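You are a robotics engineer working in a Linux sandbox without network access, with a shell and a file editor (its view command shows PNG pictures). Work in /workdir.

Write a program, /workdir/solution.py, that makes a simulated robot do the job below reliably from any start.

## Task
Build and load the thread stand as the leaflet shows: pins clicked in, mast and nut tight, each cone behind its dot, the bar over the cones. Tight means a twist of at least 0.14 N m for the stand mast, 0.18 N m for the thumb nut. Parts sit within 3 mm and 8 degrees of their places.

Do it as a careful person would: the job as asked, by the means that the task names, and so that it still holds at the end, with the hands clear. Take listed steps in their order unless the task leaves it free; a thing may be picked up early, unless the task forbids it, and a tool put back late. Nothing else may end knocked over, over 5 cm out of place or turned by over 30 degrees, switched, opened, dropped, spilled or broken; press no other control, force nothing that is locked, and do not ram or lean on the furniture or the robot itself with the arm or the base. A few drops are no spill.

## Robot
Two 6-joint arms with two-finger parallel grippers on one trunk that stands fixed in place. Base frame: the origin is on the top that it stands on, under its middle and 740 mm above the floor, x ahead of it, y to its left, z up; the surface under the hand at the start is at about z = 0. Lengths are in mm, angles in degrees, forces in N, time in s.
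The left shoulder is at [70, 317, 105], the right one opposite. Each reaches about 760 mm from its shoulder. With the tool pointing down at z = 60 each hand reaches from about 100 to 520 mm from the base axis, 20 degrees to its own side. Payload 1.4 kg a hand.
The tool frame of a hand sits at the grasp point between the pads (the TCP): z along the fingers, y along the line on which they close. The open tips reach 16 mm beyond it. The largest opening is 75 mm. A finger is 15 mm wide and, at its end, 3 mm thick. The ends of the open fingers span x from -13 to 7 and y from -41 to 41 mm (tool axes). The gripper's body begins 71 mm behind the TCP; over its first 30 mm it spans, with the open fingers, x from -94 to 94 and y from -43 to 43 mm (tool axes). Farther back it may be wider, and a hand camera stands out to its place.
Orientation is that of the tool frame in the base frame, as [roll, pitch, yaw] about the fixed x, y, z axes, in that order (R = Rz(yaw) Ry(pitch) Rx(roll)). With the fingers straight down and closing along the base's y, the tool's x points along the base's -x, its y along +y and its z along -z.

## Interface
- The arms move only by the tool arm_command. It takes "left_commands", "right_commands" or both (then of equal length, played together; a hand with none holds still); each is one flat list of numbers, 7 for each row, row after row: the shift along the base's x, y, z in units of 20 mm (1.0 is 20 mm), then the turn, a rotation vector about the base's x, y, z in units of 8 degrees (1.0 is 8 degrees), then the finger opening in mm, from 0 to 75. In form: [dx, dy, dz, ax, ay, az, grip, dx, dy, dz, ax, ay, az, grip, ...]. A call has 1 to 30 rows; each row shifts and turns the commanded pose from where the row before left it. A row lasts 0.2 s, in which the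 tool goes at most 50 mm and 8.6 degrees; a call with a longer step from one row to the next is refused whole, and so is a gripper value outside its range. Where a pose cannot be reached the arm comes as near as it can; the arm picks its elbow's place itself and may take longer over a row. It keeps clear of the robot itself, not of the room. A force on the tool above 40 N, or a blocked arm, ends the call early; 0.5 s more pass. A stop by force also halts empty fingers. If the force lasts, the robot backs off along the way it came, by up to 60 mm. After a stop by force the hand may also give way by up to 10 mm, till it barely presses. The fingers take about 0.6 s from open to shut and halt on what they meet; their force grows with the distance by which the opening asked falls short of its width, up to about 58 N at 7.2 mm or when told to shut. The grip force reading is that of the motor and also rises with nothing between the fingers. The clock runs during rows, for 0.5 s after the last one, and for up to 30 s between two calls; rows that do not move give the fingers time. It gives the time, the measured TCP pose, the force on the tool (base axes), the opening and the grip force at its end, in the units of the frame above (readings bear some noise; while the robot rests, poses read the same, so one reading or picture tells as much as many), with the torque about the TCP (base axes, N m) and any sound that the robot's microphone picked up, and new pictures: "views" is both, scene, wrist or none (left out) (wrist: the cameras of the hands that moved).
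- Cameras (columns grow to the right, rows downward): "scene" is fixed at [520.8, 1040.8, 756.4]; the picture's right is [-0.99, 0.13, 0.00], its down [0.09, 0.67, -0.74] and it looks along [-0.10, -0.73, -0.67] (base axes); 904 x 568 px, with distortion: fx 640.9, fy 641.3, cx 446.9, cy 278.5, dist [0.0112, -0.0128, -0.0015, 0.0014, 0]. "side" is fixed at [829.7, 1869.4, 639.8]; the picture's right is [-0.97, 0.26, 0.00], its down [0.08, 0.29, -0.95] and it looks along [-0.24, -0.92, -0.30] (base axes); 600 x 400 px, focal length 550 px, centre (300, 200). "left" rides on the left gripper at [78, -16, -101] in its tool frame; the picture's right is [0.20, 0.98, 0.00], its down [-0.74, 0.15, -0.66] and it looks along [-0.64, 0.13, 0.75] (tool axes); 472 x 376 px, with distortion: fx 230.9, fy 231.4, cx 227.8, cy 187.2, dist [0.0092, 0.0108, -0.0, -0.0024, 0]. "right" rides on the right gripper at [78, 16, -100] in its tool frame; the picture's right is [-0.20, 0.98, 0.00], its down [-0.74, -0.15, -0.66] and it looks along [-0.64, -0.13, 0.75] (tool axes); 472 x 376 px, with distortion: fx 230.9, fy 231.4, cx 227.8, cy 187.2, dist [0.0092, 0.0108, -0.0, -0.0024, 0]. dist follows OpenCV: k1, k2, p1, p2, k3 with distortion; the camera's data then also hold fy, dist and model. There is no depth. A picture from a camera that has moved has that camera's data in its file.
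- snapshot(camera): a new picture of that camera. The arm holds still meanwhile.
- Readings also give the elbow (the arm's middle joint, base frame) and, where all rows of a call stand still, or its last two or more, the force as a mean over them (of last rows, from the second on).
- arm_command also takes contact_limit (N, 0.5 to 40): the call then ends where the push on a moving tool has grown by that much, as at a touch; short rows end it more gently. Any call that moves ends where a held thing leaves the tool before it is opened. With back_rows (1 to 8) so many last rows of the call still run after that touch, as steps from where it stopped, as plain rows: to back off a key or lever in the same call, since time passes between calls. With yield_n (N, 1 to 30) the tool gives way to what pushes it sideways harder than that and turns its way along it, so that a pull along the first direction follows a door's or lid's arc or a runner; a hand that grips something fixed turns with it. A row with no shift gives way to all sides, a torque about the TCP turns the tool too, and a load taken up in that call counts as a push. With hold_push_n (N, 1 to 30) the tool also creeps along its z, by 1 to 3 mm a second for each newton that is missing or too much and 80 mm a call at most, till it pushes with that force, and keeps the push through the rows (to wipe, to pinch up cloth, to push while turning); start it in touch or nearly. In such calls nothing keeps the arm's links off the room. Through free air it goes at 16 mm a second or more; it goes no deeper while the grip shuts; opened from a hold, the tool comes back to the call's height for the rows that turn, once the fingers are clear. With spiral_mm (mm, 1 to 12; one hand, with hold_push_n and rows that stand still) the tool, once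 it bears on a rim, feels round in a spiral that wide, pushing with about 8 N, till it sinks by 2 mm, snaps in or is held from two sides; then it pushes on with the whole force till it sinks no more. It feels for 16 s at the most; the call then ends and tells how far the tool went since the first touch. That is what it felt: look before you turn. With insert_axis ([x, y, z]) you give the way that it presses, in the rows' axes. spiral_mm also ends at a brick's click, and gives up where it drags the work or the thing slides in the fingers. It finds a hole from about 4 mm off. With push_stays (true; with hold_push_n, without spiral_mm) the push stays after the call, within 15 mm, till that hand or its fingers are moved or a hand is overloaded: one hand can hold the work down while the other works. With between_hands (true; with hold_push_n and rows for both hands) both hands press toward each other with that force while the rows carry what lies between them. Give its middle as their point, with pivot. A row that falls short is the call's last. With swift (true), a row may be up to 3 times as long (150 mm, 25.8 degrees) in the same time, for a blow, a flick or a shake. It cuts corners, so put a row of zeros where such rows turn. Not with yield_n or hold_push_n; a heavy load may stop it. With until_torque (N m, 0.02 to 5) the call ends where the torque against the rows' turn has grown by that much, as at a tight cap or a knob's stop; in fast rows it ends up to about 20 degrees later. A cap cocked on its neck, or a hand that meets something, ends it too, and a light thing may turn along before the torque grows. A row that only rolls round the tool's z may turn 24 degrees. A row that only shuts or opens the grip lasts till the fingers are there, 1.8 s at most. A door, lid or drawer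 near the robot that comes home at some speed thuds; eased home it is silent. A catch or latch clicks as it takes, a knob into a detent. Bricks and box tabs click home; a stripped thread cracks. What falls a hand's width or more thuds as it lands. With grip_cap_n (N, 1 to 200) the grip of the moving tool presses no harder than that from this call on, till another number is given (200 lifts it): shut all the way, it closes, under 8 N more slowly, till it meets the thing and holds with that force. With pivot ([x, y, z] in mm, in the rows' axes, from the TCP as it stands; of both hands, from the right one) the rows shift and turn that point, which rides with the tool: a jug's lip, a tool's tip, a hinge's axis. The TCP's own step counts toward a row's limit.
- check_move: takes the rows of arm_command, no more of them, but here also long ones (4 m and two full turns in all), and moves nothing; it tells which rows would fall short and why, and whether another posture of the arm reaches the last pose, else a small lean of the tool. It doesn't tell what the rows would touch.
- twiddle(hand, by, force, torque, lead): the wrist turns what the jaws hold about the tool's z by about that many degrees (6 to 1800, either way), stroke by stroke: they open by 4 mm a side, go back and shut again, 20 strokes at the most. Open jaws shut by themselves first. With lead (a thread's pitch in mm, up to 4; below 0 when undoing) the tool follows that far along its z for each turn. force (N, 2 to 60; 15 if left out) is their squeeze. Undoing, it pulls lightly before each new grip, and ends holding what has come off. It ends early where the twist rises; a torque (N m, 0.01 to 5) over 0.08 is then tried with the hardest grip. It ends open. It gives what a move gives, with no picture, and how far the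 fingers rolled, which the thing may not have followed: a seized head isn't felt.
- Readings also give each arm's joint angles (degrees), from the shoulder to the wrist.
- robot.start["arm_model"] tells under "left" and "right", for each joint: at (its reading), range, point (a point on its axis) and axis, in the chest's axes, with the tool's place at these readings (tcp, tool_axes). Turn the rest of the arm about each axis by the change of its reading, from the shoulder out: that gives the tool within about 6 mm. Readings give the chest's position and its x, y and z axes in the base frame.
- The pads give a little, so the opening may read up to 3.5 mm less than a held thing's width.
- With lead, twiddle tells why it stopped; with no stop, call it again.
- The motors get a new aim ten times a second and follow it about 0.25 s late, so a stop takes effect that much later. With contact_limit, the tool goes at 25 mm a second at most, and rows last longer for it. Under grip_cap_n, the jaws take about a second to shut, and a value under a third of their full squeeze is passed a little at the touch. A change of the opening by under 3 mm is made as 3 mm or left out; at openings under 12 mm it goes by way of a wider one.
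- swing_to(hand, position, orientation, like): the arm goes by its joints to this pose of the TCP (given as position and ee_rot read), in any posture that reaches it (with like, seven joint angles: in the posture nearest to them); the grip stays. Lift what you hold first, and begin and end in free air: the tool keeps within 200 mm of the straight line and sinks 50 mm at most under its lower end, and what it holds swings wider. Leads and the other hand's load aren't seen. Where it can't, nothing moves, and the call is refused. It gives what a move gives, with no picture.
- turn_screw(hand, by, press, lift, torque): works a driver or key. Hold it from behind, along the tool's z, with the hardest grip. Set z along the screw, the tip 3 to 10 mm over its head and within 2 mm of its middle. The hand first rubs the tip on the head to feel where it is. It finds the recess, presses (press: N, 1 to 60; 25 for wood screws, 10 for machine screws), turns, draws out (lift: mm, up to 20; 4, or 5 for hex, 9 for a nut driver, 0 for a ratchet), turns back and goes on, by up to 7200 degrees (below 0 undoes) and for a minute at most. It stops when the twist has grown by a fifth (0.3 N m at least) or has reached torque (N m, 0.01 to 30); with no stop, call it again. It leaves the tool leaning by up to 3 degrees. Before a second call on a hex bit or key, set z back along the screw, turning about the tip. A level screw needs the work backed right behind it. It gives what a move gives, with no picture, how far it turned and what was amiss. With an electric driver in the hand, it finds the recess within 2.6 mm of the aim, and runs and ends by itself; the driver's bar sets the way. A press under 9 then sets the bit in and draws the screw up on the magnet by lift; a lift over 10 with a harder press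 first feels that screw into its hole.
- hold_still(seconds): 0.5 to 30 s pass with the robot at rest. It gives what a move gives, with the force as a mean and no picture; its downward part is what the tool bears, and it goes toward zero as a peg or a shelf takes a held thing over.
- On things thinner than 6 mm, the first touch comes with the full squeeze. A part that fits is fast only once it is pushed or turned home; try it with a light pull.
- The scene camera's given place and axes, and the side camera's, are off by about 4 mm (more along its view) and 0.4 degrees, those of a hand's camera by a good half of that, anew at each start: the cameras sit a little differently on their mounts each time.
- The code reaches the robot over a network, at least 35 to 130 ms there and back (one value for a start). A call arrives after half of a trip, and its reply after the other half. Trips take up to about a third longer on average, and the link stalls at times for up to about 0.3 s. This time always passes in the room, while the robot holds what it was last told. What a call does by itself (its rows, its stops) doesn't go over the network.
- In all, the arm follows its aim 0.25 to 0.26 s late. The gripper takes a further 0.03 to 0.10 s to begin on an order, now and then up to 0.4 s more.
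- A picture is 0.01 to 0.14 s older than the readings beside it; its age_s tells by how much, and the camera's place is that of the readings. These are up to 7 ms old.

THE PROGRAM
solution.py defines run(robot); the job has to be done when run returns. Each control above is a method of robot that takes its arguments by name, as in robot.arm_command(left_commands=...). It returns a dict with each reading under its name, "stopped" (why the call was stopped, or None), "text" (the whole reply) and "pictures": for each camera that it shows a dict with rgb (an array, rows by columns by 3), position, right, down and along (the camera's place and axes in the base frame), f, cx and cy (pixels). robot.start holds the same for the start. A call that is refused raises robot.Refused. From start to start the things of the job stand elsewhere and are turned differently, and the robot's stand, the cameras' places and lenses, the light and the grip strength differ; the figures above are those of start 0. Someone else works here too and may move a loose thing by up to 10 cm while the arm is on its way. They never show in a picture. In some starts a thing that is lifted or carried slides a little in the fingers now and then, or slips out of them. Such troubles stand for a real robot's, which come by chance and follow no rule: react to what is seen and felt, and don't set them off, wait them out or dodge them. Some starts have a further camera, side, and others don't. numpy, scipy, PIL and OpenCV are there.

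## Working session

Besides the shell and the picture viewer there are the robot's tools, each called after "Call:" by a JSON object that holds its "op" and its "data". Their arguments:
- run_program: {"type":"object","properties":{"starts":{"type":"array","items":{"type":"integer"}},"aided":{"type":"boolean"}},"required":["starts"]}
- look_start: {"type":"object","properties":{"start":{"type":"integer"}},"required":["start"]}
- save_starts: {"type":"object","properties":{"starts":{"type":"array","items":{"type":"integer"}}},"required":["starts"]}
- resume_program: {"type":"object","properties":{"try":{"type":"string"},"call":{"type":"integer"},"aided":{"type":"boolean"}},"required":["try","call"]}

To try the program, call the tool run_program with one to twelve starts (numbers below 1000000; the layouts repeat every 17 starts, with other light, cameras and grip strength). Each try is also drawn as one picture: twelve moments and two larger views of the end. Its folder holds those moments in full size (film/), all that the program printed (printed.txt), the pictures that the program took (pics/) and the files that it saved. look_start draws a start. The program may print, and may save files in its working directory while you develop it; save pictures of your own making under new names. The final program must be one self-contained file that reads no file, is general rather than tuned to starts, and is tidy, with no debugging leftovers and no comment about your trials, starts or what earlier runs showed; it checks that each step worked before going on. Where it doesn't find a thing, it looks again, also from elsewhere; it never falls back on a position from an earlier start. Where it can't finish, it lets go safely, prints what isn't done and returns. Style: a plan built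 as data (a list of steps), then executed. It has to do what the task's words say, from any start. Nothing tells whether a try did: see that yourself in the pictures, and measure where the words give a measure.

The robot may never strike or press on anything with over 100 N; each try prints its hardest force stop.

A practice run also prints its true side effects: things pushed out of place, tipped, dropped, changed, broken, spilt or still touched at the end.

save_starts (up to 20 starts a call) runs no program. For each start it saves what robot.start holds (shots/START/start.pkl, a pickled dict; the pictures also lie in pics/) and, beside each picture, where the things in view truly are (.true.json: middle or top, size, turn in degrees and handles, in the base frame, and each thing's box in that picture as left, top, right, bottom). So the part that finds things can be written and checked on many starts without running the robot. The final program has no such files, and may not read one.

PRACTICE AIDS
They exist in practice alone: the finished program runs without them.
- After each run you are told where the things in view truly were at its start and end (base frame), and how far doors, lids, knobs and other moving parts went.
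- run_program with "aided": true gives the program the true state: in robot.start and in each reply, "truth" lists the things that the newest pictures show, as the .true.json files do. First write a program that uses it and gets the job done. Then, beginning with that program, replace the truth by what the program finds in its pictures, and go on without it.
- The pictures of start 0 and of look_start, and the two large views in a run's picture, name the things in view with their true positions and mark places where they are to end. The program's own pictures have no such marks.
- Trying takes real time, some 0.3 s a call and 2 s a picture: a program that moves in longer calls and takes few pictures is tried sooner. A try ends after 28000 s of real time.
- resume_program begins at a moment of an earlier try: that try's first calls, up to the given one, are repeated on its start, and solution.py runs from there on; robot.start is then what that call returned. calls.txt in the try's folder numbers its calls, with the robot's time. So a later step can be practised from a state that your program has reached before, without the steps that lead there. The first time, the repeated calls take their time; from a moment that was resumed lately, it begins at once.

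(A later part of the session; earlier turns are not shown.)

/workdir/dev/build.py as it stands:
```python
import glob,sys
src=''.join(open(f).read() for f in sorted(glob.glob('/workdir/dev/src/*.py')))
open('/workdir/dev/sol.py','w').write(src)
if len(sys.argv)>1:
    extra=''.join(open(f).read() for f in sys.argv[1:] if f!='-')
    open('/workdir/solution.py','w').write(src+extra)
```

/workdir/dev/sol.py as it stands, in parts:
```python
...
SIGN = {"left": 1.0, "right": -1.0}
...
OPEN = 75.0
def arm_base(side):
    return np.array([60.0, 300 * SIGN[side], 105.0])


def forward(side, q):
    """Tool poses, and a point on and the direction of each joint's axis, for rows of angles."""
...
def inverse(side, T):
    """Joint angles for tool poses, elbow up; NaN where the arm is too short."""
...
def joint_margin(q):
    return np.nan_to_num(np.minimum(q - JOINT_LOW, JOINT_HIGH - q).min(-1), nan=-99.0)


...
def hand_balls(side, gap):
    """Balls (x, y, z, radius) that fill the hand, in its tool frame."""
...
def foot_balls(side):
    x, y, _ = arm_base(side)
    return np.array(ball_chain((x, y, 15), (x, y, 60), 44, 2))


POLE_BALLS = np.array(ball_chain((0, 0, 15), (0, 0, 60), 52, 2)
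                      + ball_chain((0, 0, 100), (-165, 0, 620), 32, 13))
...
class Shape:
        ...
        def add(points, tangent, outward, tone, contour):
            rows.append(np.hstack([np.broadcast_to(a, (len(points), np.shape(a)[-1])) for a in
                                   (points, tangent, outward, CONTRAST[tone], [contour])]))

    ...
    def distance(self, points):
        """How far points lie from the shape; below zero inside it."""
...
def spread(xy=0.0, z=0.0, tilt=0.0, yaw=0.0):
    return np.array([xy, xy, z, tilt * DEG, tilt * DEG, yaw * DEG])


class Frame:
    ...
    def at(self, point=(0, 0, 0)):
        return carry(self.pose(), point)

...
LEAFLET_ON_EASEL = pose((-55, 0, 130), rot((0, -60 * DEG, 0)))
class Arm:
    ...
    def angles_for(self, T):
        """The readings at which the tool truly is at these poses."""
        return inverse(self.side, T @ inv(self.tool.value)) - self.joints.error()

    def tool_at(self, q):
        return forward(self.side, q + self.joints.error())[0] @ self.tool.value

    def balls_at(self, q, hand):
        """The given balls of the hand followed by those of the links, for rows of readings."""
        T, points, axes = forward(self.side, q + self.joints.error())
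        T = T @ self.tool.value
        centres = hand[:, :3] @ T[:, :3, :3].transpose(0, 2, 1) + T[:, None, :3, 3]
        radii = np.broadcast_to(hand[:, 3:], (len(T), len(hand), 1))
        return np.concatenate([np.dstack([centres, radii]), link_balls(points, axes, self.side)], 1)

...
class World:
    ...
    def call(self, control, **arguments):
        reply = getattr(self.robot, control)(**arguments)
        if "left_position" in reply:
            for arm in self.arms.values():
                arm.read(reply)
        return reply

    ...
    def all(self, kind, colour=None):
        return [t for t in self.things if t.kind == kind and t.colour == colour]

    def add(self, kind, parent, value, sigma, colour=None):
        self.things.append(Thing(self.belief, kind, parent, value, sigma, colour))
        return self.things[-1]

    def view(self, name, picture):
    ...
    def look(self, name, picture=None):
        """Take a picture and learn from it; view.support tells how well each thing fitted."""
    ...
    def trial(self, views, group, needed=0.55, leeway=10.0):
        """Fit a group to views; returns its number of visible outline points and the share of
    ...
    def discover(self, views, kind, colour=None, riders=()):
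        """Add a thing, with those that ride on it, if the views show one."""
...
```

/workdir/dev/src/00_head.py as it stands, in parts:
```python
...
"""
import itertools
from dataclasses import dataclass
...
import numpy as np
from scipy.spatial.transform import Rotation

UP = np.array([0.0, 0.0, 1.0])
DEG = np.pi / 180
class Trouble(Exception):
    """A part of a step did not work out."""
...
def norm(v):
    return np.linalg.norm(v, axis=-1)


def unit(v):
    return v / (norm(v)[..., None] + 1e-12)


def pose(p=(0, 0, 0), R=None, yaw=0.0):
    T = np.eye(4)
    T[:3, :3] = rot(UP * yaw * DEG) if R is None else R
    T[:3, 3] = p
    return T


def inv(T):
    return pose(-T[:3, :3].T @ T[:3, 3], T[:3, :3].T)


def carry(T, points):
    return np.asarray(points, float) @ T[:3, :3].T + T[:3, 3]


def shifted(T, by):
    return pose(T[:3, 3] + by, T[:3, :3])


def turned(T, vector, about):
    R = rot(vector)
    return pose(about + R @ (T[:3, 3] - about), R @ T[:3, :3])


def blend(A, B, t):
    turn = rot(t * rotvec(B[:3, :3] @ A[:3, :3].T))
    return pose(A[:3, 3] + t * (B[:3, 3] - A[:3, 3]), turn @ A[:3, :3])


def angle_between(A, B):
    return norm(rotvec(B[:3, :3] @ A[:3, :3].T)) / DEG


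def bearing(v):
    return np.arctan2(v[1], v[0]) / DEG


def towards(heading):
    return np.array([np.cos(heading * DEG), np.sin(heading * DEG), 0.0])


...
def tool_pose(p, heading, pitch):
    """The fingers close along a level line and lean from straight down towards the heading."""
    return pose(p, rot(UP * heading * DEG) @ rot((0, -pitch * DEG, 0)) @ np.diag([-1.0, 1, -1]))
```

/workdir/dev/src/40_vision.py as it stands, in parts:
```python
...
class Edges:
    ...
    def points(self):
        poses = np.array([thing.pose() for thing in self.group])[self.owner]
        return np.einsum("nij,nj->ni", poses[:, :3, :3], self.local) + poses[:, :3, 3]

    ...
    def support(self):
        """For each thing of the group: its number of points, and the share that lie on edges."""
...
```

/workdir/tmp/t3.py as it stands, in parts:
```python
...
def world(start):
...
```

```bash
cd /workdir && sed -i 's/^from scipy.spatial.transform import Rotation/from scipy.sparse.csgraph import dijkstra\nfrom scipy.spatial.distance import cdist\nfrom scipy.spatial.transform import Rotation/; s/^import itertools/import itertools\nimport re/' dev/src/00_head.py && cat > dev/src/60_move.py <<'EOF'
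# ---------------------------------------------------------------- keeping clear

BACK_OF_TABLE = 350.0  # in the plate's frame
TRAVEL_MARGIN = 18.0


class Space:
    """The room that one arm has, with its fingers at some gap and perhaps a load in them."""

    def __init__(self, world, arm, gap, load=None, ignore=(), floor=0.0, alone=False):
        self.arm, self.floor = arm, floor
        self.hand = hand_balls(arm.side, gap)
        if load is None and arm.held:
            load = (arm.held, arm.held.value)
        if load:
            balls = load[0].shape.balls()
            self.hand = np.vstack([self.hand, np.c_[carry(load[1], balls[:, :3]), balls[:, 3]]])
            ignore = (*ignore, load[0])
        self.solids = [(inv(t.pose()), t.shape) for t in world.things if t not in ignore]
        self.back = inv(world.plate.pose())[0] if world.plate else np.zeros(4)
        other = world.other(arm)
        self.robot = np.vstack([POLE_BALLS, foot_balls(other.side) if alone else other.balls()])

    def clearance(self, q):
        """The least distance from anything, for rows of readings; -99 where out of range."""
        q = np.atleast_2d(q)
        out, valid = np.full(len(q), -99.0), joint_margin(q) > 1.5
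        if not valid.any():
            return out
        balls = self.arm.balls_at(q[valid], self.hand)
        centres, radii = balls[..., :3].reshape(-1, 3), balls[..., 3].ravel()
        gaps = np.minimum(centres[:, 2], BACK_OF_TABLE - centres @ self.back[:3] - self.back[3])
        for to_local, shape in self.solids:
            local = carry(to_local, centres)
            near = ((local[:, 2] < shape.height + radii + 40)
                    & (norm(local[:, :2]) < shape.radius + radii + 40))
            if near.any():
                gaps[near] = np.minimum(gaps[near], shape.distance(local[near]))
        gaps = (gaps - radii).reshape(len(balls), -1)
        count = len(self.hand)
        hand = balls[:, :count]
        low = (hand[..., 2] - hand[..., 3]).min(1) - self.floor
        outer = np.concatenate([hand[:, ::3], balls[:, count - 1:]], 1)
        apart = cdist(outer[..., :3].reshape(-1, 3), self.robot[:, :3]) - self.robot[:, 3]
        apart = (apart.min(1).reshape(len(balls), -1) - outer[..., 3]).min(1) - 12
        foot = np.broadcast_to(foot_balls(self.arm.side), (len(balls), 2, 4))
        own = np.concatenate([balls[:, -10:], foot], 1)
        inner = (norm(hand[:, :, None, :3] - own[:, None, :, :3]) - hand[:, :, None, 3]
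                 - own[:, None, :, 3]).min((1, 2))
        out[valid] = np.min([gaps.min(1), low, apart, inner], 0)
        return out

    def marks(self, q):
        """A few points of the arm, side by side, whose shift measures the length of a move."""
        balls = self.arm.balls_at(q, np.array([(0, 0, 0, 0), (80, 0, -100, 0), (0, 60, -60, 0)]))
        return balls[:, [0, 1, 2, 5], :3].reshape(len(balls), -1) / 2

    def passable(self, a, b, margin, ends=(99, 99)):
        """Whether the straight way in joint space is clear; near tight ends less will do."""
        length = norm(np.diff(self.marks(np.linspace(a, b, 5)), axis=0)).sum()
        t = np.linspace(0, 1, 3 + int(length / 9))
        needed = np.minimum(margin, np.minimum(ends[0] - 1 + 0.12 * length * t,
                                               ends[1] - 1 + 0.12 * length * (1 - t)))
        q = a + t[:, None] * (b - a)
        return all((self.clearance(q[k::4]) > needed[k::4]).all() for k in (2, 0, 1, 3))

    def route(self, start, goal, rng, margin=TRAVEL_MARGIN):
        """The shortest clear chain of postures over a random road map, or None."""
        ends = self.clearance([start, goal])
        if self.passable(start, goal, margin, ends):
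            return [goal]
        near = []
        for T in self.arm.tool_at(np.array([start, goal])):
            for k in range(70):
                by = rng.normal(size=3) * k * [0.8, 0.8, 0] + UP * rng.uniform(10, 50 + 2 * k)
                lean = -T[:3, 1] * rng.uniform(0, 0.5 * k) * DEG + UP * rng.normal() * k * 0.4 * DEG
                near.append(shifted(turned(T, lean, T[:3, 3]), by))
        nodes = np.vstack([self.arm.angles_for(np.array(near)), postures(self.arm, rng, 250)])
        nodes = np.vstack([start, goal, nodes[self.clearance(nodes) > margin + 3]])
        ends = np.r_[ends, np.full(len(nodes), 99)]
        marks = self.marks(nodes)
        cost, clear = cdist(marks, marks) + 0.6 * cdist(nodes, nodes) + 25, set()
        cost *= 1 + cost / 3000
        for _ in range(500):
            length, before = dijkstra(cost, indices=1, return_predecessors=True)
            if not np.isfinite(length[0]):
                break
            chain = [0]
            while chain[-1] != 1:
                chain.append(before[chain[-1]])
            for a, b in zip(chain, chain[1:]):
                if (a, b) not in clear and not self.passable(*nodes[[a, b]], margin, ends[[a, b]]):
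                    cost[a, b] = cost[b, a] = 0
                    break
                clear.add((a, b))
            else:
                return list(nodes[chain[1:]])
        return None


def postures(arm, rng, count, heights=(130, 380), reach=(170, 520)):
    """Random postures with the fingers' closing line level."""
    azimuth = -SIGN[arm.side] * rng.uniform(-75, 100, count)
    poses = [tool_pose(arm_base(arm.side) * [1, 1, 0] + rng.uniform(*reach) * towards(a)
                       + UP * rng.uniform(*heights), a + rng.normal() * 35, rng.uniform(5, 65))
             for a in azimuth]
    q = arm.angles_for(np.array(poses))
    return q[(joint_margin(q) > 4) & (q[:, 1] > -40)]


# ---------------------------------------------------------------- moving

def rows_along(side, start, path, pace):
    """The angles at which the rows end that lead through a list of angles, easing in and out."""
    fine = np.vstack([start] + [np.linspace(a, b, 2 + int(np.abs(b - a).max() * 2))[1:]
                                for a, b in zip([start, *path], path)])
    T = forward(side, fine)[0]
    turns = Rotation.from_matrix(T[1:, :3, :3] @ T[:-1, :3, :3].transpose(0, 2, 1)).magnitude()
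    steps = np.maximum(norm(np.diff(T[:, :3, 3], axis=0)), turns / DEG * 5.5)
    steps = np.maximum(steps, np.abs(np.diff(fine, axis=0)).max(1) * 4.5) + 1e-9
    way = np.r_[0, np.cumsum(steps)]
    middle = way[1:] - steps / 2
    speed = np.minimum(pace, np.sqrt(40 + 22 * np.minimum(middle, way[-1] - middle)))
    clock = np.r_[0, np.cumsum(steps / speed)]
    ticks = np.linspace(0, clock[-1], 2 + int(clock[-1]))[1:]
    return np.stack([np.interp(ticks, clock, angles) for angles in fine.T], 1)


def commands(side, start, ends, grips):
    T = forward(side, np.vstack([start, ends]))[0]
    turns = Rotation.from_matrix(T[1:, :3, :3] @ T[:-1, :3, :3].transpose(0, 2, 1)).as_rotvec()
    rows = np.c_[np.diff(T[:, :3, 3], axis=0) / 20, turns / DEG / 8, np.broadcast_to(grips, len(ends))]
    return {f"{side}_commands": rows.ravel().tolist()}


class Mover(World):
    """Moves the arms: along planned routes, along lines, and in fine steps."""

    def __init__(self, robot):
        super().__init__(robot)
        self.rng = np.random.default_rng(0)

    def play(self, arm, ends, grips=None, **options):
        """Command one row for each set of angles."""
        grips = np.broadcast_to(arm.grip if grips is None else grips, len(ends))
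        for k in range(0, len(ends), 30):
            part = slice(k, k + 30)
            reply = self.call("arm_command", **options,
                              **commands(arm.side, arm.aim, ends[part], grips[part]))
            arm.aim, arm.grip = ends[part][-1], float(grips[part][-1])
            if reply["stopped"] or "out of reach" in reply["text"]:
                arm.aim = arm.q.copy()
                return {**reply, "stopped": reply["stopped"] or "out of reach"}
        return reply

    def follow(self, arm, path, pace=40.0, **options):
        reply = self.play(arm, rows_along(arm.side, arm.aim, path, pace), **options)
        if reply["stopped"] and not options:
            raise Trouble(f"the {arm.side} arm was stopped: {reply['stopped']}")
        return reply

    def set_grip(self, arm, gap, **options):
        return self.play(arm, arm.aim[None], gap, **options)

    def line(self, arm, T):
        """Readings along the straight line from the tool's pose to T."""
        start = arm.tool.pose()
        count = 1 + int(norm(T[:3, 3] - start[:3, 3]) / 10 + angle_between(start, T) / 4)
        q = arm.angles_for(np.array([blend(start, T, (k + 1) / count) for k in range(count)]))
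        if joint_margin(q).min() < 0:
            raise Trouble(f"the {arm.side} arm cannot reach along its line")
        return q

    def steer(self, arm, T, pace=12.0, **options):
        """Go straight to T, leading each joint by as much as its friction made it lag before."""
        before, path = arm.q, self.line(arm, T)
        steps = np.diff(np.vstack([before, path]), axis=0)
        aims, aim = [], arm.aim
        for q, step in zip(path, steps):
            aim = np.where(np.abs(step) < 0.03, aim + step, q + np.where(step > 0, *arm.lag[::-1]))
            aims.append(aim)
        reply = self.follow(arm, aims, pace, **options)
        if not options:
            way, lag = np.sign(steps[-1]), arm.aim - arm.q
            stuck = (arm.q - before) * way < 0.03
            for j in np.flatnonzero(np.abs(steps[-1]) >= 0.03):
                k = int(way[j] > 0)
                arm.lag[k, j] = lag[j] + 0.05 * way[j] if stuck[j] else \
                    0.3 * arm.lag[k, j] + 0.7 * lag[j]
        return reply

    def settle(self, arm, T, within, point=(0, 0, 0), tries=8):
        """Steer until a point of the tool is that near to where T has it, sideways."""
        for _ in range(tries):
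            miss = carry(T, point) - arm.tool.at(point)
            if norm(miss[:2]) < within and abs(miss[2]) < 2 + within \
                    and angle_between(T, arm.tool.pose()) < 1.5:
                return True
            self.steer(arm, T)
        return False

    def travel(self, arm, goal, gap=None, floor=0.0):
        """Go to a posture by a clear route; the other arm makes way if it has to."""
        gap = arm.gap if gap is None else gap
        for attempt in range(4):
            space = Space(self, arm, max(gap, arm.gap), floor=floor)
            apart = Space(self, arm, max(gap, arm.gap), floor=floor, alone=True)
            if attempt == 1 or space.clearance(goal) < min(apart.clearance(goal)[0], 35):
                self.make_way(self.other(arm), arm, goal, floor)
                space = Space(self, arm, max(gap, arm.gap), floor=floor)
            path = space.route(arm.q, goal, self.rng, TRAVEL_MARGIN - 3 * attempt)
            if path:
                if not arm.held:
                    arm.grip = gap
                return self.follow(arm, path, 28 if arm.held else 42)
        raise Trouble(f"there is no clear way for the {arm.side} arm")

    def make_way(self, arm, user, goal, floor=0.0):
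        """Draw an arm back to a posture far from where the other one is and wants to be."""
        space = Space(self, arm, arm.gap, floor=floor)
        q = postures(arm, self.rng, 400, (240, 320), (170, 300))
        q = q[space.clearance(q) > TRAVEL_MARGIN + 12]
        wanted = user.balls_at(np.linspace(user.q, goal, 4), hand_balls(user.side, OPEN)[::6])
        mine = arm.balls_at(q, space.hand[::6])
        apart = cdist(mine[..., :3].reshape(-1, 3), wanted[..., :3].reshape(-1, 3))
        merit = apart.reshape(len(q), -1).min(1).clip(0, 330) - 0.6 * np.abs(q[:, 0] - 10) \
            - 0.4 * np.abs(q[:, 4] - 90) - 0.3 * np.abs(q[:, 5])
        for k in np.argsort(-merit)[:3]:
            path = space.route(arm.q, q[k], self.rng)
            if path:
                self.follow(arm, path)
                return

    def rise(self, arm):
        """Lift a hand from its first pose to above all that stands on the table."""
        T, base = arm.tool.pose(), arm_base(arm.side)
        azimuth = bearing(T[:3, 3] - base)
        lifted = tool_pose(T[:3, 3] + 55 * UP, bearing(-T[:3, 0]), 18)
        high = tool_pose(base * [1, 1, 0] + 290 * towards(azimuth) + 265 * UP, azimuth, 35)
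        self.follow(arm, [*self.line(arm, lifted), arm.angles_for(high)[0]], 25)

    def vantage(self, arms, points, worth, floor=0.0):
        """The arm and posture from which a hand's camera sees the most worth of some points."""
        best = (0, None, None)
        for arm in arms:
            q = postures(arm, self.rng, 500, (max(floor, 60) + 30, 330), (150, 460))
            q = q[Space(self, arm, arm.gap, floor=floor).clearance(q) > TRAVEL_MARGIN + 4]
            for angles, T in zip(q, arm.tool_at(q) @ arm.camera.value):
                merit = worth @ sight(T, points) / (1 + norm(angles - arm.q) / 900)
                best = max(best, (merit, arm, angles), key=lambda entry: entry[0])
        return best[1:]


def sight(camera, points):
    """How well a hand's camera shows points, in the part of its picture clear of the fingers."""
    x, y, z = carry(inv(camera), points).T
    rays = points - camera[:3, 3]
    steep = np.clip(-unit(rays)[:, 2] / 0.6, 0, 1)
    return ((np.abs(x) < 0.9 * z) & (y > -0.7 * z) & (y < -0.2 * z)) * steep \
        * np.clip(380 / norm(rays), 0, 1) ** 2


EOF
cat > dev/log.py <<'EOF'
import pickle, time
np.set_printoptions(precision=2,suppress=True,linewidth=170)
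class Log:
    def __init__(s,robot):
        s.r=robot;s.start=robot.start;s.Refused=robot.Refused;s.f=open('log.pkl','wb');s.n=0;s.t=0;s.tag=None;s.hook=None
        pickle.dump(('start',{},robot.start,None),s.f)
    def __getattr__(s,name):
        def f(**k):
            r=getattr(s.r,name)(**k);s.n+=1;s.t=r.get('t',s.t)
            pickle.dump((name,k,r,s.tag),s.f);s.f.flush()
            if r.get('stopped') or 'out of reach' in r.get('text',''): print('  #',s.n,name,'STOP',r.get('stopped'),[l for l in r['text'].split('\n') if 'reach' in l])
            return r
        return f
EOF
cat > tmp/e1.py <<'EOF'
def run(robot):
    r=Log(robot);w=Mover(r)
    V=[w.view('scene',r.start['pictures']['scene'])]
    w.plate=pl=w.discover(V,'plate')
    ea=w.add('easel',None,pl.pose()@pose((250,-55,0)),spread(25,0,0,4));lf=w.add('leaflet',ea,LEAFLET_ON_EASEL,spread(1,1,.5,.1))
    print(w.trial(V,[lf],.45,100))
    for arm in w.arms.values(): w.rise(arm)
    V.append(w.look('scene'))
    x,y=np.meshgrid(np.arange(-380,330,40.),np.arange(-520,600,40.))
    P=carry(pl.pose(),np.c_[x.ravel(),y.ravel(),0*x.ravel()])
    P=P[(P[:,0]>40)&np.any([norm(P-arm_base(s))<740 for s in SIGN],0)&(ea.shape.distance(carry(inv(ea.pose()),P))>10)]
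    worth=np.ones(len(P))
    for arm in w.arms.values():
        a,q=w.vantage([arm],carry(pl.pose(),[(x,y,10) for x in (-60,60) for y in (-170,-60,60,170)]),np.ones(8),205)
        w.travel(a,q,floor=205);v=w.look(a.side);print(r.n,r.t,a.side,q,a.tool.at(),v.support.values());worth*=1-.8*sight(v.pose(),P)
    for k in range(6):
        t0=time.process_time();a,q=w.vantage(w.arms.values(),P,worth,205);t1=time.process_time()
        w.travel(a,q,floor=205);v=w.look(a.side);worth*=1-.8*sight(v.pose(),P);print(r.n,r.t,a.side,q,a.tool.at(),v.support.values(),worth.mean(),t1-t0,time.process_time()-t1)
    w.look('scene')
EOF
python3 dev/build.py - dev/log.py tmp/e1.py
cat > dev/fake.py <<'EOF'
import sys;sys.path.insert(0,'/workdir');sys.path.insert(0,'/workdir/dev')
import pickle,os,numpy as np
import solution as S
class Fake:
    class Refused(Exception): pass
    def __init__(s,n):
        s.start=pickle.load(open(f'/workdir/shots/{n}/start.pkl','rb'));s.r={k:v for k,v in s.start.items() if k!='pictures'}
    def snapshot(s,camera): return dict(stopped=None,text='',pictures={camera:{**s.start['pictures'][camera],'rgb':s.start['pictures'][camera]['rgb']*0+100}})
    def arm_command(s,**k):
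        for side in S.SIGN:
            rows=np.reshape(k.get(side+'_commands',[]),(-1,7));assert len(rows)<=30
            for x in rows:
                assert S.norm(x[:3])*20<=50 and S.norm(x[3:6])*8<=8.6,x
                s.r[side+'_position']=np.array(s.r[side+'_position'])+x[:3]*20
                s.r[side+'_ee_rot']=(S.Rotation.from_rotvec(x[3:6]*8,degrees=True)*S.Rotation.from_euler('xyz',s.r[side+'_ee_rot'],degrees=True)).as_euler('xyz',degrees=True)
                s.r[side+'_finger_gap']=x[6];s.r['t']+=.2
            q=S.inverse(side,S.pose(s.r[side+'_position'],S.Rotation.from_euler('xyz',s.r[side+'_ee_rot'],degrees=True).as_matrix()))[0]
            s.r[side+'_joint angles']=np.insert(q,2,0)
        return dict(s.r)
if __name__=='__main__':
    os.chdir('/workdir/tmp');S.run(Fake(int(sys.argv[1])))
EOF
python3 dev/fake.py 0
```

```text
(192, np.float64(1.0))
5 9.399999999999999 left [-13.34 -15.26  88.98  77.24  72.38 -28.6 ] [311.25 328.48 258.34] dict_values([(274, np.float64(0.0)), (96, np.float64(0.0))])
7 11.399999999999991 right [52.36 16.33 59.31 68.63 98.09 11.06] [329.42  24.76 257.37] dict_values([(268, np.float64(0.0)), (110, np.float64(0.0))])
9 12.999999999999986 right [71.12 -8.33 85.18 74.56 89.2  -1.48] [150.45 -31.81 248.33] dict_values([(290, np.float64(0.0)), (85, np.float64(0.0))]) 0.6852084413001038 0.14283652000000036 0.6922912189999995
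11 15.599999999999977 left [ 55.45 -20.44  92.61  82.34  72.28 -32.55] [157.31 109.2  252.26] dict_values([(30, np.float64(0.0)), (57, np.float64(0.0))]) 0.6013226639959448 0.14333886000000007 0.2449482000000005
13 18.799999999999965 left [-19.26 -13.57  78.62  83.71  83.76 -10.17] [292.23 370.16 291.58] dict_values([(145, np.float64(0.0)), (66, np.float64(0.0))]) 0.5235080210433471 0.14118748000000014 0.3386449099999993
15 20.39999999999996 right [ 84.21  -2.67  80.29  75.85 113.72  38.86] [132.62   3.74 252.16] dict_values([(329, np.float64(0.0)), (96, np.float64(0.0))]) 0.45718644426896315 0.15128472999999953 0.4079759000000003
17 21.599999999999955 left [-30.85   3.31  67.91  79.88  85.07  -8.85] [343.68 460.63 272.87] dict_values([(34, np.float64(0.0)), (12, np.float64(0.0))]) 0.40219749386845793 0.14462088999999967 0.16140115000000055
19 23.19999999999995 right [ 48.54 -34.49 101.78  80.22  88.86  -1.79] [ 168.   -174.84  246.23] dict_values([(309, np.float64(0.0)), (79, np.float64(0.0))]) 0.35067137469945164 0.14190705000000037 0.29554271999999937
```

Call:
{"op": "run_program", "data": {"starts": [0,1,2,4,5,6,8,9,11,12,14,15]}}

```text
start 0: the program ran to its end; ended at 38 s after 21 calls; force stops 0; side effects: none; picture: runs/005_start0/film.png
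truly, at the start (base frame, mm): cone holder middle [445.0, 404.0, 20.0], turned -130.0 degrees; overlock cone middle [318.0, -1.0, 54.0], turned -139.0 degrees; cone holder middle [398.0, 628.0, 20.0], turned -33.0 degrees; overlock cone middle [222.0, 66.0, 54.0], turned -161.0 degrees; cone holder middle [634.0, 375.0, 20.0], turned -45.0 degrees; overlock cone middle [260.0, -102.0, 54.0], turned -154.0 degrees; cone holder middle [609.0, 518.0, 20.0], turned 154.0 degrees; overlock cone middle [128.0, 20.0, 54.0], turned -123.0 degrees; guide bar middle [126.0, 183.0, 5.0], turned -129.0 degrees; pin cushion middle [752.0, 439.0, 17.0], turned 7.0 degrees; spool pin middle [414.0, 479.0, 51.0], turned -143.0 degrees; spool pin middle [376.0, 450.0, 51.0], turned -143.0 degrees; spool pin middle [338.0, 421.0, 51.0], turned -143.0 degrees; spool pin middle [299.0, 392.0, 51.0], turned -143.0 degrees; stand mast middle [255.0, 358.0, 103.0], turned -143.0 degrees; thumb nut middle [347.0, 316.0, 9.0], turned -27.0 degrees
truly, at the end (base frame, mm): cone holder middle [445.0, 404.0, 20.0], turned -130.0 degrees; overlock cone middle [318.0, -1.0, 54.0], turned -139.0 degrees; cone holder middle [398.0, 628.0, 20.0], turned -33.0 degrees; overlock cone middle [222.0, 66.0, 54.0], turned -161.0 degrees; cone holder middle [634.0, 375.0, 20.0], turned -45.0 degrees; overlock cone middle [260.0, -102.0, 54.0], turned -154.0 degrees; cone holder middle [609.0, 518.0, 20.0], turned 154.0 degrees; overlock cone middle [128.0, 20.0, 54.0], turned -123.0 degrees; guide bar middle [126.0, 183.0, 5.0], turned -129.0 degrees; pin cushion middle [752.0, 439.0, 17.0], turned 7.0 degrees; spool pin middle [414.0, 479.0, 51.0], turned -143.0 degrees; spool pin middle [376.0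, 450.0, 51.0], turned -143.0 degrees; spool pin middle [338.0, 421.0, 51.0], turned -143.0 degrees; spool pin middle [299.0, 392.0, 51.0], turned -143.0 degrees; stand mast middle [255.0, 358.0, 103.0], turned -143.0 degrees; thumb nut middle [347.0, 316.0, 9.0], turned -27.0 degrees
(192, np.float64(1.0))
5 12.6 left [-13.34 -15.26  88.98  77.24  72.38 -28.6 ] [311.79 333.68 259.25] dict_values([(286, np.float64(0.9440559440559441)), (97, np.float64(1.0))])
7 15.6 right [52.36 16.33 59.31 68.63 98.09 11.06] [322.    28.08 267.43] dict_values([(258, np.float64(0.8992248062015504)), (99, np.float64(0.9797979797979798))])
9 18.2 right [70.2  -6.16 84.36 77.23 90.06 -3.64] [155.77 -23.2  247.21] dict_values([(305, np.float64(0.8262295081967214)), (82, np.float64(0.9024390243902439))]) 0.6933186891516419 0.06889745000000014 0.057655800000000035
12 24.9 left [ 54.53 -21.24  93.    83.05  72.69 -31.49] [165.07 111.4  252.58] dict_values([(33, np.float64(0.9393939393939394)), (58, np.float64(0.9137931034482759))]) 0.6062172435090025 0.05850585999999991 0.09565825000000006
14 29.1 left [-27.01 -12.18  87.41  81.5   83.46 -13.8 ] [276.61 400.47 243.85] dict_values([(234, np.float64(0.9230769230769231)), (47, np.float64(1.0))]) 0.529547862743937 0.0719496799999999 0.060162260000000245
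16 31.3 left [-16.93   3.81  76.31  67.59 102.44  18.7 ] [393.75 426.3  243.1 ] dict_values([(0, 0.0), (0, 0.0)]) 0.4601341510597703 0.0768888999999997 0.025625710000000357
18 34.4 right [ 48.62  23.49  49.09  79.89  84.48 -12.65] [328.18  26.62 254.55] dict_values([(309, np.float64(0.9223300970873787)), (110, np.float64(0.9818181818181818))]) 0.4081065871586949 0.0722476099999998 0.06277162999999986
20 38.0 left [ 70.8  -25.1   97.11  79.68 109.29  31.32] [159.46 121.63 244.69] dict_values([(348, np.float64(0.9080459770114943)), (111, np.float64(0.8018018018018018))]) 0.3566538521814445 0.07109188 0.1099009999999998

start 1: the program ran to its end; ended at 35 s after 20 calls; force stops 0; side effects: none; picture: runs/005_start1/film.png
truly, at the start (base frame, mm): cone holder middle [459.0, 161.0, 20.0], turned -58.0 degrees; overlock cone middle [429.0, -355.0, 54.0], turned -110.0 degrees; cone holder middle [169.0, -30.0, 20.0], turned 58.0 degrees; overlock cone middle [328.0, -342.0, 54.0], turned -10.0 degrees; cone holder middle [642.0, 208.0, 20.0], turned 44.0 degrees; overlock cone middle [526.0, -469.0, 54.0], turned -69.0 degrees; cone holder middle [149.0, 177.0, 20.0], turned -143.0 degrees; overlock cone middle [329.0, -438.0, 54.0], turned -106.0 degrees; guide bar middle [187.0, -247.0, 5.0], turned -92.0 degrees; pin cushion middle [201.0, 67.0, 17.0], turned 5.0 degrees; spool pin middle [308.0, 161.0, 51.0], turned -98.0 degrees; spool pin middle [301.0, 113.0, 51.0], turned -98.0 degrees; spool pin middle [295.0, 66.0, 51.0], turned -98.0 degrees; spool pin middle [289.0, 18.0, 51.0], turned -98.0 degrees; stand mast middle [281.0, -37.0, 103.0], turned -98.0 degrees; thumb nut middle [282.0, -126.0, 9.0], turned -72.0 degrees
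truly, at the end (base frame, mm): cone holder middle [459.0, 161.0, 20.0], turned -58.0 degrees; overlock cone middle [429.0, -355.0, 54.0], turned -110.0 degrees; cone holder middle [169.0, -30.0, 20.0], turned 58.0 degrees; overlock cone middle [328.0, -342.0, 54.0], turned -10.0 degrees; cone holder middle [642.0, 208.0, 20.0], turned 44.0 degrees; overlock cone middle [526.0, -469.0, 54.0], turned -69.0 degrees; cone holder middle [149.0, 177.0, 20.0], turned -143.0 degrees; overlock cone middle [329.0, -438.0, 54.0], turned -106.0 degrees; guide bar middle [187.0, -247.0, 5.0], turned -92.0 degrees; pin cushion middle [201.0, 67.0, 17.0], turned 5.0 degrees; spool pin middle [308.0, 161.0, 51.0], turned -98.0 degrees; spool pin middle [301.0, 113.0, 51.0], turned -98.0 degrees; spool pin middle [295.0, 66.0, 51.0], turned -98.0 degrees; spool pin middle [289.0, 18.0, 51.0], turned -98.0 degrees; stand mast middle [281.0, -37.0, 103.0], turned -98.0 degrees; thumb nut middle [282.0, -126.0, 9.0], turned -72.0 degrees
(150, np.float64(0.8933333333333333))
5 9.5 left [46.02  5.94 68.79 78.17 87.25 -5.36] [295.58  56.01 255.97] dict_values([(335, np.float64(0.8597014925373134)), (118, np.float64(0.9491525423728814))])
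7 12.5 right [ 67.57 -18.01  92.62  77.64 105.08  26.31] [172.84 -88.38 250.69] dict_values([(348, np.float64(0.8189655172413793)), (76, np.float64(0.9868421052631579))])
9 14.9 left [ 62.5  -29.76  98.38  78.53  92.21   6.65] [153.67 129.72 256.2 ] dict_values([(332, np.float64(0.7168674698795181)), (87, np.float64(0.9655172413793104))]) 0.7166851578697914 0.07712422000000041 0.06523871999999997
11 18.8 right [-44.21 -22.95  96.18  78.02  80.87 -18.06] [ 225.38 -437.61  247.14] dict_values([(5, np.float64(0.6)), (52, np.float64(0.9615384615384616))]) 0.6410645396086337 0.07852608000000005 0.06082842999999993
13 22.3 left [ 39.58   8.26  68.56  79.06 119.86  51.05] [363.38 113.35 251.57] dict_values([(0, np.float64(0.0)), (39, np.float64(0.6666666666666666))]) 0.5814545482659393 0.0802743699999997 0.06218012000000028
15 26.6 left [81.95 22.56 53.64 65.49 86.61 -1.5 ] [ 121.81 -149.34  244.37] dict_values([(85, np.float64(0.9058823529411765)), (44, np.float64(1.0))]) 0.5224296875826486 0.08242202899999995 0.05313679999999987
17 30.4 left [ 11.52  -5.17  83.81  69.67  81.01 -11.39] [366.03 221.38 247.32] dict_values([(189, np.float64(0.8518518518518519)), (95, np.float64(0.8736842105263158))]) 0.47855807632756914 0.06914872000000027 0.06522624999999982
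19 34.7 right [77.22 -7.5  80.   76.13 89.09 -4.  ] [117.78 -21.21 270.61] dict_values([(77, np.float64(0.6103896103896104)), (0, np.float64(0.0))]) 0.4262387112638056 0.08139429000000042 0.05259942999999989

start 2: the program ran to its end; ended at 33 s after 21 calls; force stops 0; side effects: none; picture: runs/005_start2/film.png
truly, at the start (base frame, mm): cone holder middle [163.0, 63.0, 20.0], turned 41.0 degrees; overlock cone middle [443.0, -399.0, 54.0], turned -102.0 degrees; cone holder middle [376.0, 267.0, 20.0], turned -22.0 degrees; overlock cone middle [338.0, -405.0, 54.0], turned -117.0 degrees; cone holder middle [538.0, 300.0, 20.0], turned -117.0 degrees; overlock cone middle [470.0, -503.0, 54.0], turned -56.0 degrees; cone holder middle [472.0, 124.0, 20.0], turned -67.0 degrees; overlock cone middle [379.0, -496.0, 54.0], turned -75.0 degrees; guide bar middle [253.0, -398.0, 5.0], turned -99.0 degrees; pin cushion middle [194.0, 163.0, 17.0], turned 149.0 degrees; spool pin middle [313.0, 143.0, 51.0], turned -101.0 degrees; spool pin middle [304.0, 96.0, 51.0], turned -101.0 degrees; spool pin middle [295.0, 49.0, 51.0], turned -101.0 degrees; spool pin middle [287.0, 2.0, 51.0], turned -101.0 degrees; stand mast middle [276.0, -53.0, 103.0], turned -101.0 degrees; thumb nut middle [315.0, -142.0, 9.0], turned -124.0 degrees
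truly, at the end (base frame, mm): cone holder middle [163.0, 63.0, 20.0], turned 41.0 degrees; overlock cone middle [443.0, -399.0, 54.0], turned -102.0 degrees; cone holder middle [376.0, 267.0, 20.0], turned -22.0 degrees; overlock cone middle [338.0, -405.0, 54.0], turned -117.0 degrees; cone holder middle [538.0, 300.0, 20.0], turned -117.0 degrees; overlock cone middle [470.0, -503.0, 54.0], turned -56.0 degrees; cone holder middle [472.0, 124.0, 20.0], turned -67.0 degrees; overlock cone middle [379.0, -496.0, 54.0], turned -75.0 degrees; guide bar middle [253.0, -398.0, 5.0], turned -99.0 degrees; pin cushion middle [194.0, 163.0, 17.0], turned 149.0 degrees; spool pin middle [313.0, 143.0, 51.0], turned -101.0 degrees; spool pin middle [304.0, 96.0, 51.0], turned -101.0 degrees; spool pin middle [295.0, 49.0, 51.0], turned -101.0 degrees; spool pin middle [287.0, 2.0, 51.0], turned -101.0 degrees; stand mast middle [276.0, -53.0, 103.0], turned -101.0 degrees; thumb nut middle [315.0, -142.0, 9.0], turned -124.0 degrees
(128, np.float64(0.921875))
5 9.0 left [48.46 -3.62 77.5  69.51 85.1  -6.55] [270.94  52.72 267.23] dict_values([(342, np.float64(0.8918128654970761)), (125, np.float64(0.96))])
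7 11.9 right [ 67.57 -18.01  92.62  77.64 105.08  26.31] [166.2  -82.97 251.25] dict_values([(280, np.float64(0.8142857142857143)), (46, np.float64(1.0))])
9 14.4 left [ 64.93 -29.11  96.63  79.6   95.93  12.55] [155.86 130.64 254.77] dict_values([(322, np.float64(0.7888198757763976)), (89, np.float64(0.9438202247191011))]) 0.7110955348953287 0.07893306 0.06095510999999987
11 18.2 right [-45.42 -21.55  95.38  78.72  81.48 -16.98] [ 225.52 -445.45  250.69] dict_values([(22, np.float64(0.5909090909090909)), (51, np.float64(0.9019607843137255))]) 0.6337042990662572 0.07541231000000015 0.07597903000000006
13 21.2 left [ 9.06 14.56 58.21 83.55 84.34 -8.7 ] [411.14 237.86 251.21] dict_values([(89, np.float64(0.9325842696629213)), (41, np.float64(1.0))]) 0.5706578067200918 0.08537447000000009 0.05405740999999997
16 27.3 left [83.63 22.35 53.86 65.02 90.31  2.18] [ 124.67 -147.38  241.77] dict_values([(138, np.float64(0.9565217391304348)), (51, np.float64(1.0))]) 0.5124992489290395 0.07814384000000008 0.08997364999999968
18 30.1 left [ 81.19 -28.    96.07  81.9  100.19  22.32] [107.68 121.69 251.62] dict_values([(305, np.float64(0.8032786885245902)), (78, np.float64(0.9358974358974359))]) 0.4699015515997413 0.07784211000000019 0.05847497999999973
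20 32.4 right [-16.29   0.71  76.78  79.65  75.   -31.7 ] [ 365.9  -363.31  248.96] dict_values([(221, np.float64(0.8959276018099548)), (156, np.float64(0.7564102564102564))]) 0.4247202950495422 0.0786841100000002 0.06110240999999972

start 4: the program ran to its end; ended at 35 s after 21 calls; force stops 0; side effects: none; picture: runs/005_start4/film.png
truly, at the start (base frame, mm): cone holder middle [141.0, -79.0, 20.0], turned 170.0 degrees; overlock cone middle [486.0, -364.0, 54.0], turned -94.0 degrees; cone holder middle [437.0, 373.0, 20.0], turned 42.0 degrees; overlock cone middle [359.0, -351.0, 54.0], turned -101.0 degrees; cone holder middle [619.0, 176.0, 20.0], turned 57.0 degrees; overlock cone middle [486.0, -487.0, 54.0], turned -73.0 degrees; cone holder middle [158.0, 258.0, 20.0], turned -123.0 degrees; overlock cone middle [393.0, -452.0, 54.0], turned -98.0 degrees; guide bar middle [250.0, -306.0, 5.0], turned -95.0 degrees; pin cushion middle [411.0, 188.0, 17.0], turned 138.0 degrees; spool pin middle [280.0, 212.0, 51.0], turned -85.0 degrees; spool pin middle [284.0, 164.0, 51.0], turned -85.0 degrees; spool pin middle [288.0, 116.0, 51.0], turned -85.0 degrees; spool pin middle [292.0, 69.0, 51.0], turned -85.0 degrees; stand mast middle [297.0, 13.0, 103.0], turned -85.0 degrees; thumb nut middle [316.0, -55.0, 9.0], turned -64.0 degrees
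truly, at the end (base frame, mm): cone holder middle [141.0, -79.0, 20.0], turned 170.0 degrees; overlock cone middle [486.0, -364.0, 54.0], turned -94.0 degrees; cone holder middle [437.0, 373.0, 20.0], turned 42.0 degrees; overlock cone middle [359.0, -351.0, 54.0], turned -101.0 degrees; cone holder middle [619.0, 176.0, 20.0], turned 57.0 degrees; overlock cone middle [486.0, -487.0, 54.0], turned -73.0 degrees; cone holder middle [158.0, 258.0, 20.0], turned -123.0 degrees; overlock cone middle [393.0, -452.0, 54.0], turned -98.0 degrees; guide bar middle [250.0, -306.0, 5.0], turned -95.0 degrees; pin cushion middle [411.0, 188.0, 17.0], turned 138.0 degrees; spool pin middle [280.0, 212.0, 51.0], turned -85.0 degrees; spool pin middle [284.0, 164.0, 51.0], turned -85.0 degrees; spool pin middle [288.0, 116.0, 51.0], turned -85.0 degrees; spool pin middle [292.0, 69.0, 51.0], turned -85.0 degrees; stand mast middle [297.0, 13.0, 103.0], turned -85.0 degrees; thumb nut middle [316.0, -55.0, 9.0], turned -64.0 degrees
(216, np.float64(0.9537037037037037))
5 8.8 left [46.02  5.94 68.79 78.17 87.25 -5.36] [293.03  55.08 254.68] dict_values([(345, np.float64(0.9101449275362319)), (126, np.float64(0.9761904761904762))])
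7 11.8 right [ 67.57 -18.01  92.62  77.64 105.08  26.31] [173.02 -96.82 245.69] dict_values([(352, np.float64(0.9090909090909091)), (111, np.float64(0.9369369369369369))])
9 14.9 right [  6.46 -16.79  88.13  76.05 103.33  21.3 ] [ 303.91 -293.5   263.4 ] dict_values([(38, np.float64(0.9736842105263158)), (54, np.float64(1.0))]) 0.700559827116751 0.08379887000000008 0.05690978999999974
11 17.6 left [ 89.94 -35.6  101.57  81.06 111.33  34.35] [101.49 135.26 253.67] dict_values([(323, np.float64(0.8513931888544891)), (89, np.float64(0.9325842696629213))]) 0.6253555631955579 0.07991554999999995 0.061466199999999915
13 21.2 right [65.5  19.5  55.04 71.67 89.5  -0.43] [235.73  76.41 247.54] dict_values([(59, np.float64(0.6440677966101694)), (42, np.float64(1.0))]) 0.5553953231228439 0.08368843000000004 0.06513730999999989
16 28.5 left [ -1.5   -9.05  85.88  75.79  70.8  -28.47] [330.5  273.78 244.02] dict_values([(315, np.float64(0.9301587301587302)), (99, np.float64(1.0))]) 0.4972920513631498 0.07888119000000016 0.9596880889999997
18 31.6 right [-20.68 -25.12  95.81  81.08 100.6   20.1 ] [ 233.55 -377.86  247.22] dict_values([(0, np.float64(0.0)), (29, np.float64(1.0))]) 0.43463966061570564 0.07316546999999973 0.04991581000000034
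20 35.1 left [ 65.13  15.11  62.1   63.43  68.96 -21.55] [202.17 -97.89 254.17] dict_values([(83, np.float64(0.9759036144578314)), (7, np.float64(0.7142857142857143))]) 0.3914886381031363 0.07833162000000016 0.05153398999999981

start 5: the program crashed; ended at 7 s after 4 calls; force stops 0; side effects: none; picture: runs/005_start5/film.png
truly, at the start (base frame, mm): cone holder middle [169.0, -78.0, 20.0], turned 17.0 degrees; overlock cone middle [569.0, -320.0, 54.0], turned -79.0 degrees; cone holder middle [218.0, 361.0, 20.0], turned 58.0 degrees; overlock cone middle [388.0, -347.0, 54.0], turned -101.0 degrees; cone holder middle [422.0, 201.0, 20.0], turned 60.0 degrees; overlock cone middle [460.0, -487.0, 54.0], turned -125.0 degrees; cone holder middle [371.0, 302.0, 20.0], turned 164.0 degrees; overlock cone middle [339.0, -455.0, 54.0], turned -106.0 degrees; guide bar middle [233.0, -324.0, 5.0], turned -85.0 degrees; pin cushion middle [206.0, 103.0, 17.0], turned -180.0 degrees; spool pin middle [295.0, 196.0, 51.0], turned -96.0 degrees; spool pin middle [290.0, 149.0, 51.0], turned -96.0 degrees; spool pin middle [285.0, 101.0, 51.0], turned -96.0 degrees; spool pin middle [279.0, 53.0, 51.0], turned -96.0 degrees; stand mast middle [273.0, -3.0, 103.0], turned -96.0 degrees; thumb nut middle [265.0, -98.0, 9.0], turned -80.0 degrees
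truly, at the end (base frame, mm): cone holder middle [169.0, -78.0, 20.0], turned 17.0 degrees; overlock cone middle [569.0, -320.0, 54.0], turned -79.0 degrees; cone holder middle [218.0, 361.0, 20.0], turned 58.0 degrees; overlock cone middle [388.0, -347.0, 54.0], turned -101.0 degrees; cone holder middle [422.0, 201.0, 20.0], turned 60.0 degrees; overlock cone middle [460.0, -487.0, 54.0], turned -125.0 degrees; cone holder middle [371.0, 302.0, 20.0], turned 164.0 degrees; overlock cone middle [339.0, -455.0, 54.0], turned -106.0 degrees; guide bar middle [233.0, -324.0, 5.0], turned -85.0 degrees; pin cushion middle [206.0, 103.0, 17.0], turned -180.0 degrees; spool pin middle [295.0, 196.0, 51.0], turned -96.0 degrees; spool pin middle [290.0, 149.0, 51.0], turned -96.0 degrees; spool pin middle [285.0, 101.0, 51.0], turned -96.0 degrees; spool pin middle [279.0, 53.0, 51.0], turned -96.0 degrees; stand mast middle [273.0, -3.0, 103.0], turned -96.0 degrees; thumb nut middle [265.0, -98.0, 9.0], turned -80.0 degrees
(150, np.float64(0.5266666666666666))
Traceback (most recent call last):
  File "solution.py", line 1379, in run
    w.travel(a,q,floor=205);v=w.look(a.side);print(r.n,r.t,a.side,q,a.tool.at(),v.support.values());worth*=1-.8*sight(v.pose(),P)
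    ~~~~~~~~^^^^^^^^^^^^^^^
  File "solution.py", line 1304, in travel
    return self.follow(arm, path, 28 if arm.held else 42)
           ~~~~~~~~~~~^^^^^^^^^^^^^^^^^^^^^^^^^^^^^^^^^^^
  File "solution.py", line 1246, in follow
    reply = self.play(arm, rows_along(arm.side, arm.aim, path, pace), **options)
  File "solution.py", line 1237, in play
    reply = self.call("arm_command", **options,
  File "solution.py", line 990, in call
    reply = getattr(self.robot, control)(**arguments)
  File "solution.py", line 1360, in f
    r=getattr(s.r,name)(**k);s.n+=1;s.t=r.get('t',s.t)
Refused: 75.2 is not a number from 0 to 75

start 6: the program ran to its end; ended at 29 s after 20 calls; force stops 0; side effects: none; picture: runs/005_start6/film.png
truly, at the start (base frame, mm): cone holder middle [419.0, 292.0, 20.0], turned -39.0 degrees; overlock cone middle [546.0, -251.0, 54.0], turned -72.0 degrees; cone holder middle [451.0, 402.0, 20.0], turned -113.0 degrees; overlock cone middle [344.0, -224.0, 54.0], turned -101.0 degrees; cone holder middle [518.0, 318.0, 20.0], turned 176.0 degrees; overlock cone middle [581.0, -357.0, 54.0], turned 34.0 degrees; cone holder middle [318.0, 442.0, 20.0], turned -102.0 degrees; overlock cone middle [396.0, -378.0, 54.0], turned 159.0 degrees; guide bar middle [257.0, -223.0, 5.0], turned -88.0 degrees; pin cushion middle [236.0, 309.0, 17.0], turned -133.0 degrees; spool pin middle [149.0, 165.0, 51.0], turned -80.0 degrees; spool pin middle [157.0, 118.0, 51.0], turned -80.0 degrees; spool pin middle [166.0, 71.0, 51.0], turned -80.0 degrees; spool pin middle [175.0, 23.0, 51.0], turned -80.0 degrees; stand mast middle [185.0, -32.0, 103.0], turned -80.0 degrees; thumb nut middle [315.0, -97.0, 9.0], turned 172.0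 degrees
truly, at the end (base frame, mm): cone holder middle [419.0, 292.0, 20.0], turned -39.0 degrees; overlock cone middle [546.0, -251.0, 54.0], turned -72.0 degrees; cone holder middle [451.0, 402.0, 20.0], turned -113.0 degrees; overlock cone middle [344.0, -224.0, 54.0], turned -101.0 degrees; cone holder middle [518.0, 318.0, 20.0], turned 176.0 degrees; overlock cone middle [581.0, -357.0, 54.0], turned 34.0 degrees; cone holder middle [318.0, 442.0, 20.0], turned -102.0 degrees; overlock cone middle [396.0, -378.0, 54.0], turned 159.0 degrees; guide bar middle [257.0, -223.0, 5.0], turned -88.0 degrees; pin cushion middle [236.0, 309.0, 17.0], turned -133.0 degrees; spool pin middle [149.0, 165.0, 51.0], turned -80.0 degrees; spool pin middle [157.0, 118.0, 51.0], turned -80.0 degrees; spool pin middle [166.0, 71.0, 51.0], turned -80.0 degrees; spool pin middle [175.0, 23.0, 51.0], turned -80.0 degrees; stand mast middle [185.0, -32.0, 103.0], turned -80.0 degrees; thumb nut middle [315.0, -97.0, 9.0], turned 172.0 degrees
(109, np.float64(1.0))
5 8.6 left [  9.43 -27.63  97.72  79.91  69.6  -31.13] [246.46 234.17 251.87] dict_values([(344, np.float64(0.9244186046511628)), (116, np.float64(0.9913793103448276))])
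7 11.4 right [ 67.57 -18.01  92.62  77.64 105.08  26.31] [174.2  -92.14 241.33] dict_values([(350, np.float64(0.8857142857142857)), (106, np.float64(0.7641509433962265))])
9 13.7 right [ 45.03 -16.86  87.31  79.55 107.65  34.46] [ 245.53 -149.95  262.33] dict_values([(345, np.float64(0.9420289855072463)), (116, np.float64(1.0))]) 0.7026173071093933 0.07510726999999995 0.05456156000000001
11 16.8 right [73.05  9.54 61.13 70.87 87.89  1.86] [171.5   60.82 271.66] dict_values([(122, np.float64(0.9836065573770492)), (51, np.float64(1.0))]) 0.6357818833996117 0.06649078000000008 0.0616798300000001
13 19.1 left [-10.22   5.84  64.21  83.66  82.19 -18.21] [377.78 340.   267.23] dict_values([(31, np.float64(1.0)), (73, np.float64(1.0))]) 0.5774698155359305 0.07694978999999957 0.05120236
15 22.6 right [ 3.69  7.97 57.89 83.98 85.84 -2.96] [ 391.99 -268.35  280.1 ] dict_values([(16, np.float64(1.0)), (92, np.float64(1.0))]) 0.527736558104206 0.07510128999999965 0.055722190000000005
17 26.5 left [ 89.37  -1.21  78.54  71.25 104.54  21.33] [ 88.42 -23.87 247.27] dict_values([(228, np.float64(0.8289473684210527)), (58, np.float64(0.9827586206896551))]) 0.4638725516401087 0.07823336999999997 0.06471509999999991
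19 28.9 left [ 65.19  13.89  55.25  77.76  76.84 -21.61] [196.5  -54.52 275.78] dict_values([(77, np.float64(0.961038961038961)), (8, np.float64(0.25))]) 0.42010854130784653 0.08340693999999971 0.05504377000000016

start 8: the program ran to its end; ended at 34 s after 21 calls; force stops 0; side effects: none; picture: runs/005_start8/film.png
truly, at the start (base frame, mm): cone holder middle [274.0, 147.0, 20.0], turned 1.0 degrees; overlock cone middle [452.0, -244.0, 54.0], turned -85.0 degrees; cone holder middle [413.0, 436.0, 20.0], turned -77.0 degrees; overlock cone middle [345.0, -233.0, 54.0], turned -91.0 degrees; cone holder middle [591.0, 161.0, 20.0], turned -176.0 degrees; overlock cone middle [480.0, -376.0, 54.0], turned -92.0 degrees; cone holder middle [334.0, 328.0, 20.0], turned -54.0 degrees; overlock cone middle [347.0, -360.0, 54.0], turned -67.0 degrees; guide bar middle [252.0, -241.0, 5.0], turned 92.0 degrees; pin cushion middle [440.0, 278.0, 17.0], turned 134.0 degrees; spool pin middle [187.0, 140.0, 51.0], turned -100.0 degrees; spool pin middle [179.0, 93.0, 51.0], turned -100.0 degrees; spool pin middle [171.0, 46.0, 51.0], turned -100.0 degrees; spool pin middle [163.0, -2.0, 51.0], turned -100.0 degrees; stand mast middle [153.0, -57.0, 103.0], turned -100.0 degrees; thumb nut middle [304.0, -27.0, 9.0], turned -80.0 degrees
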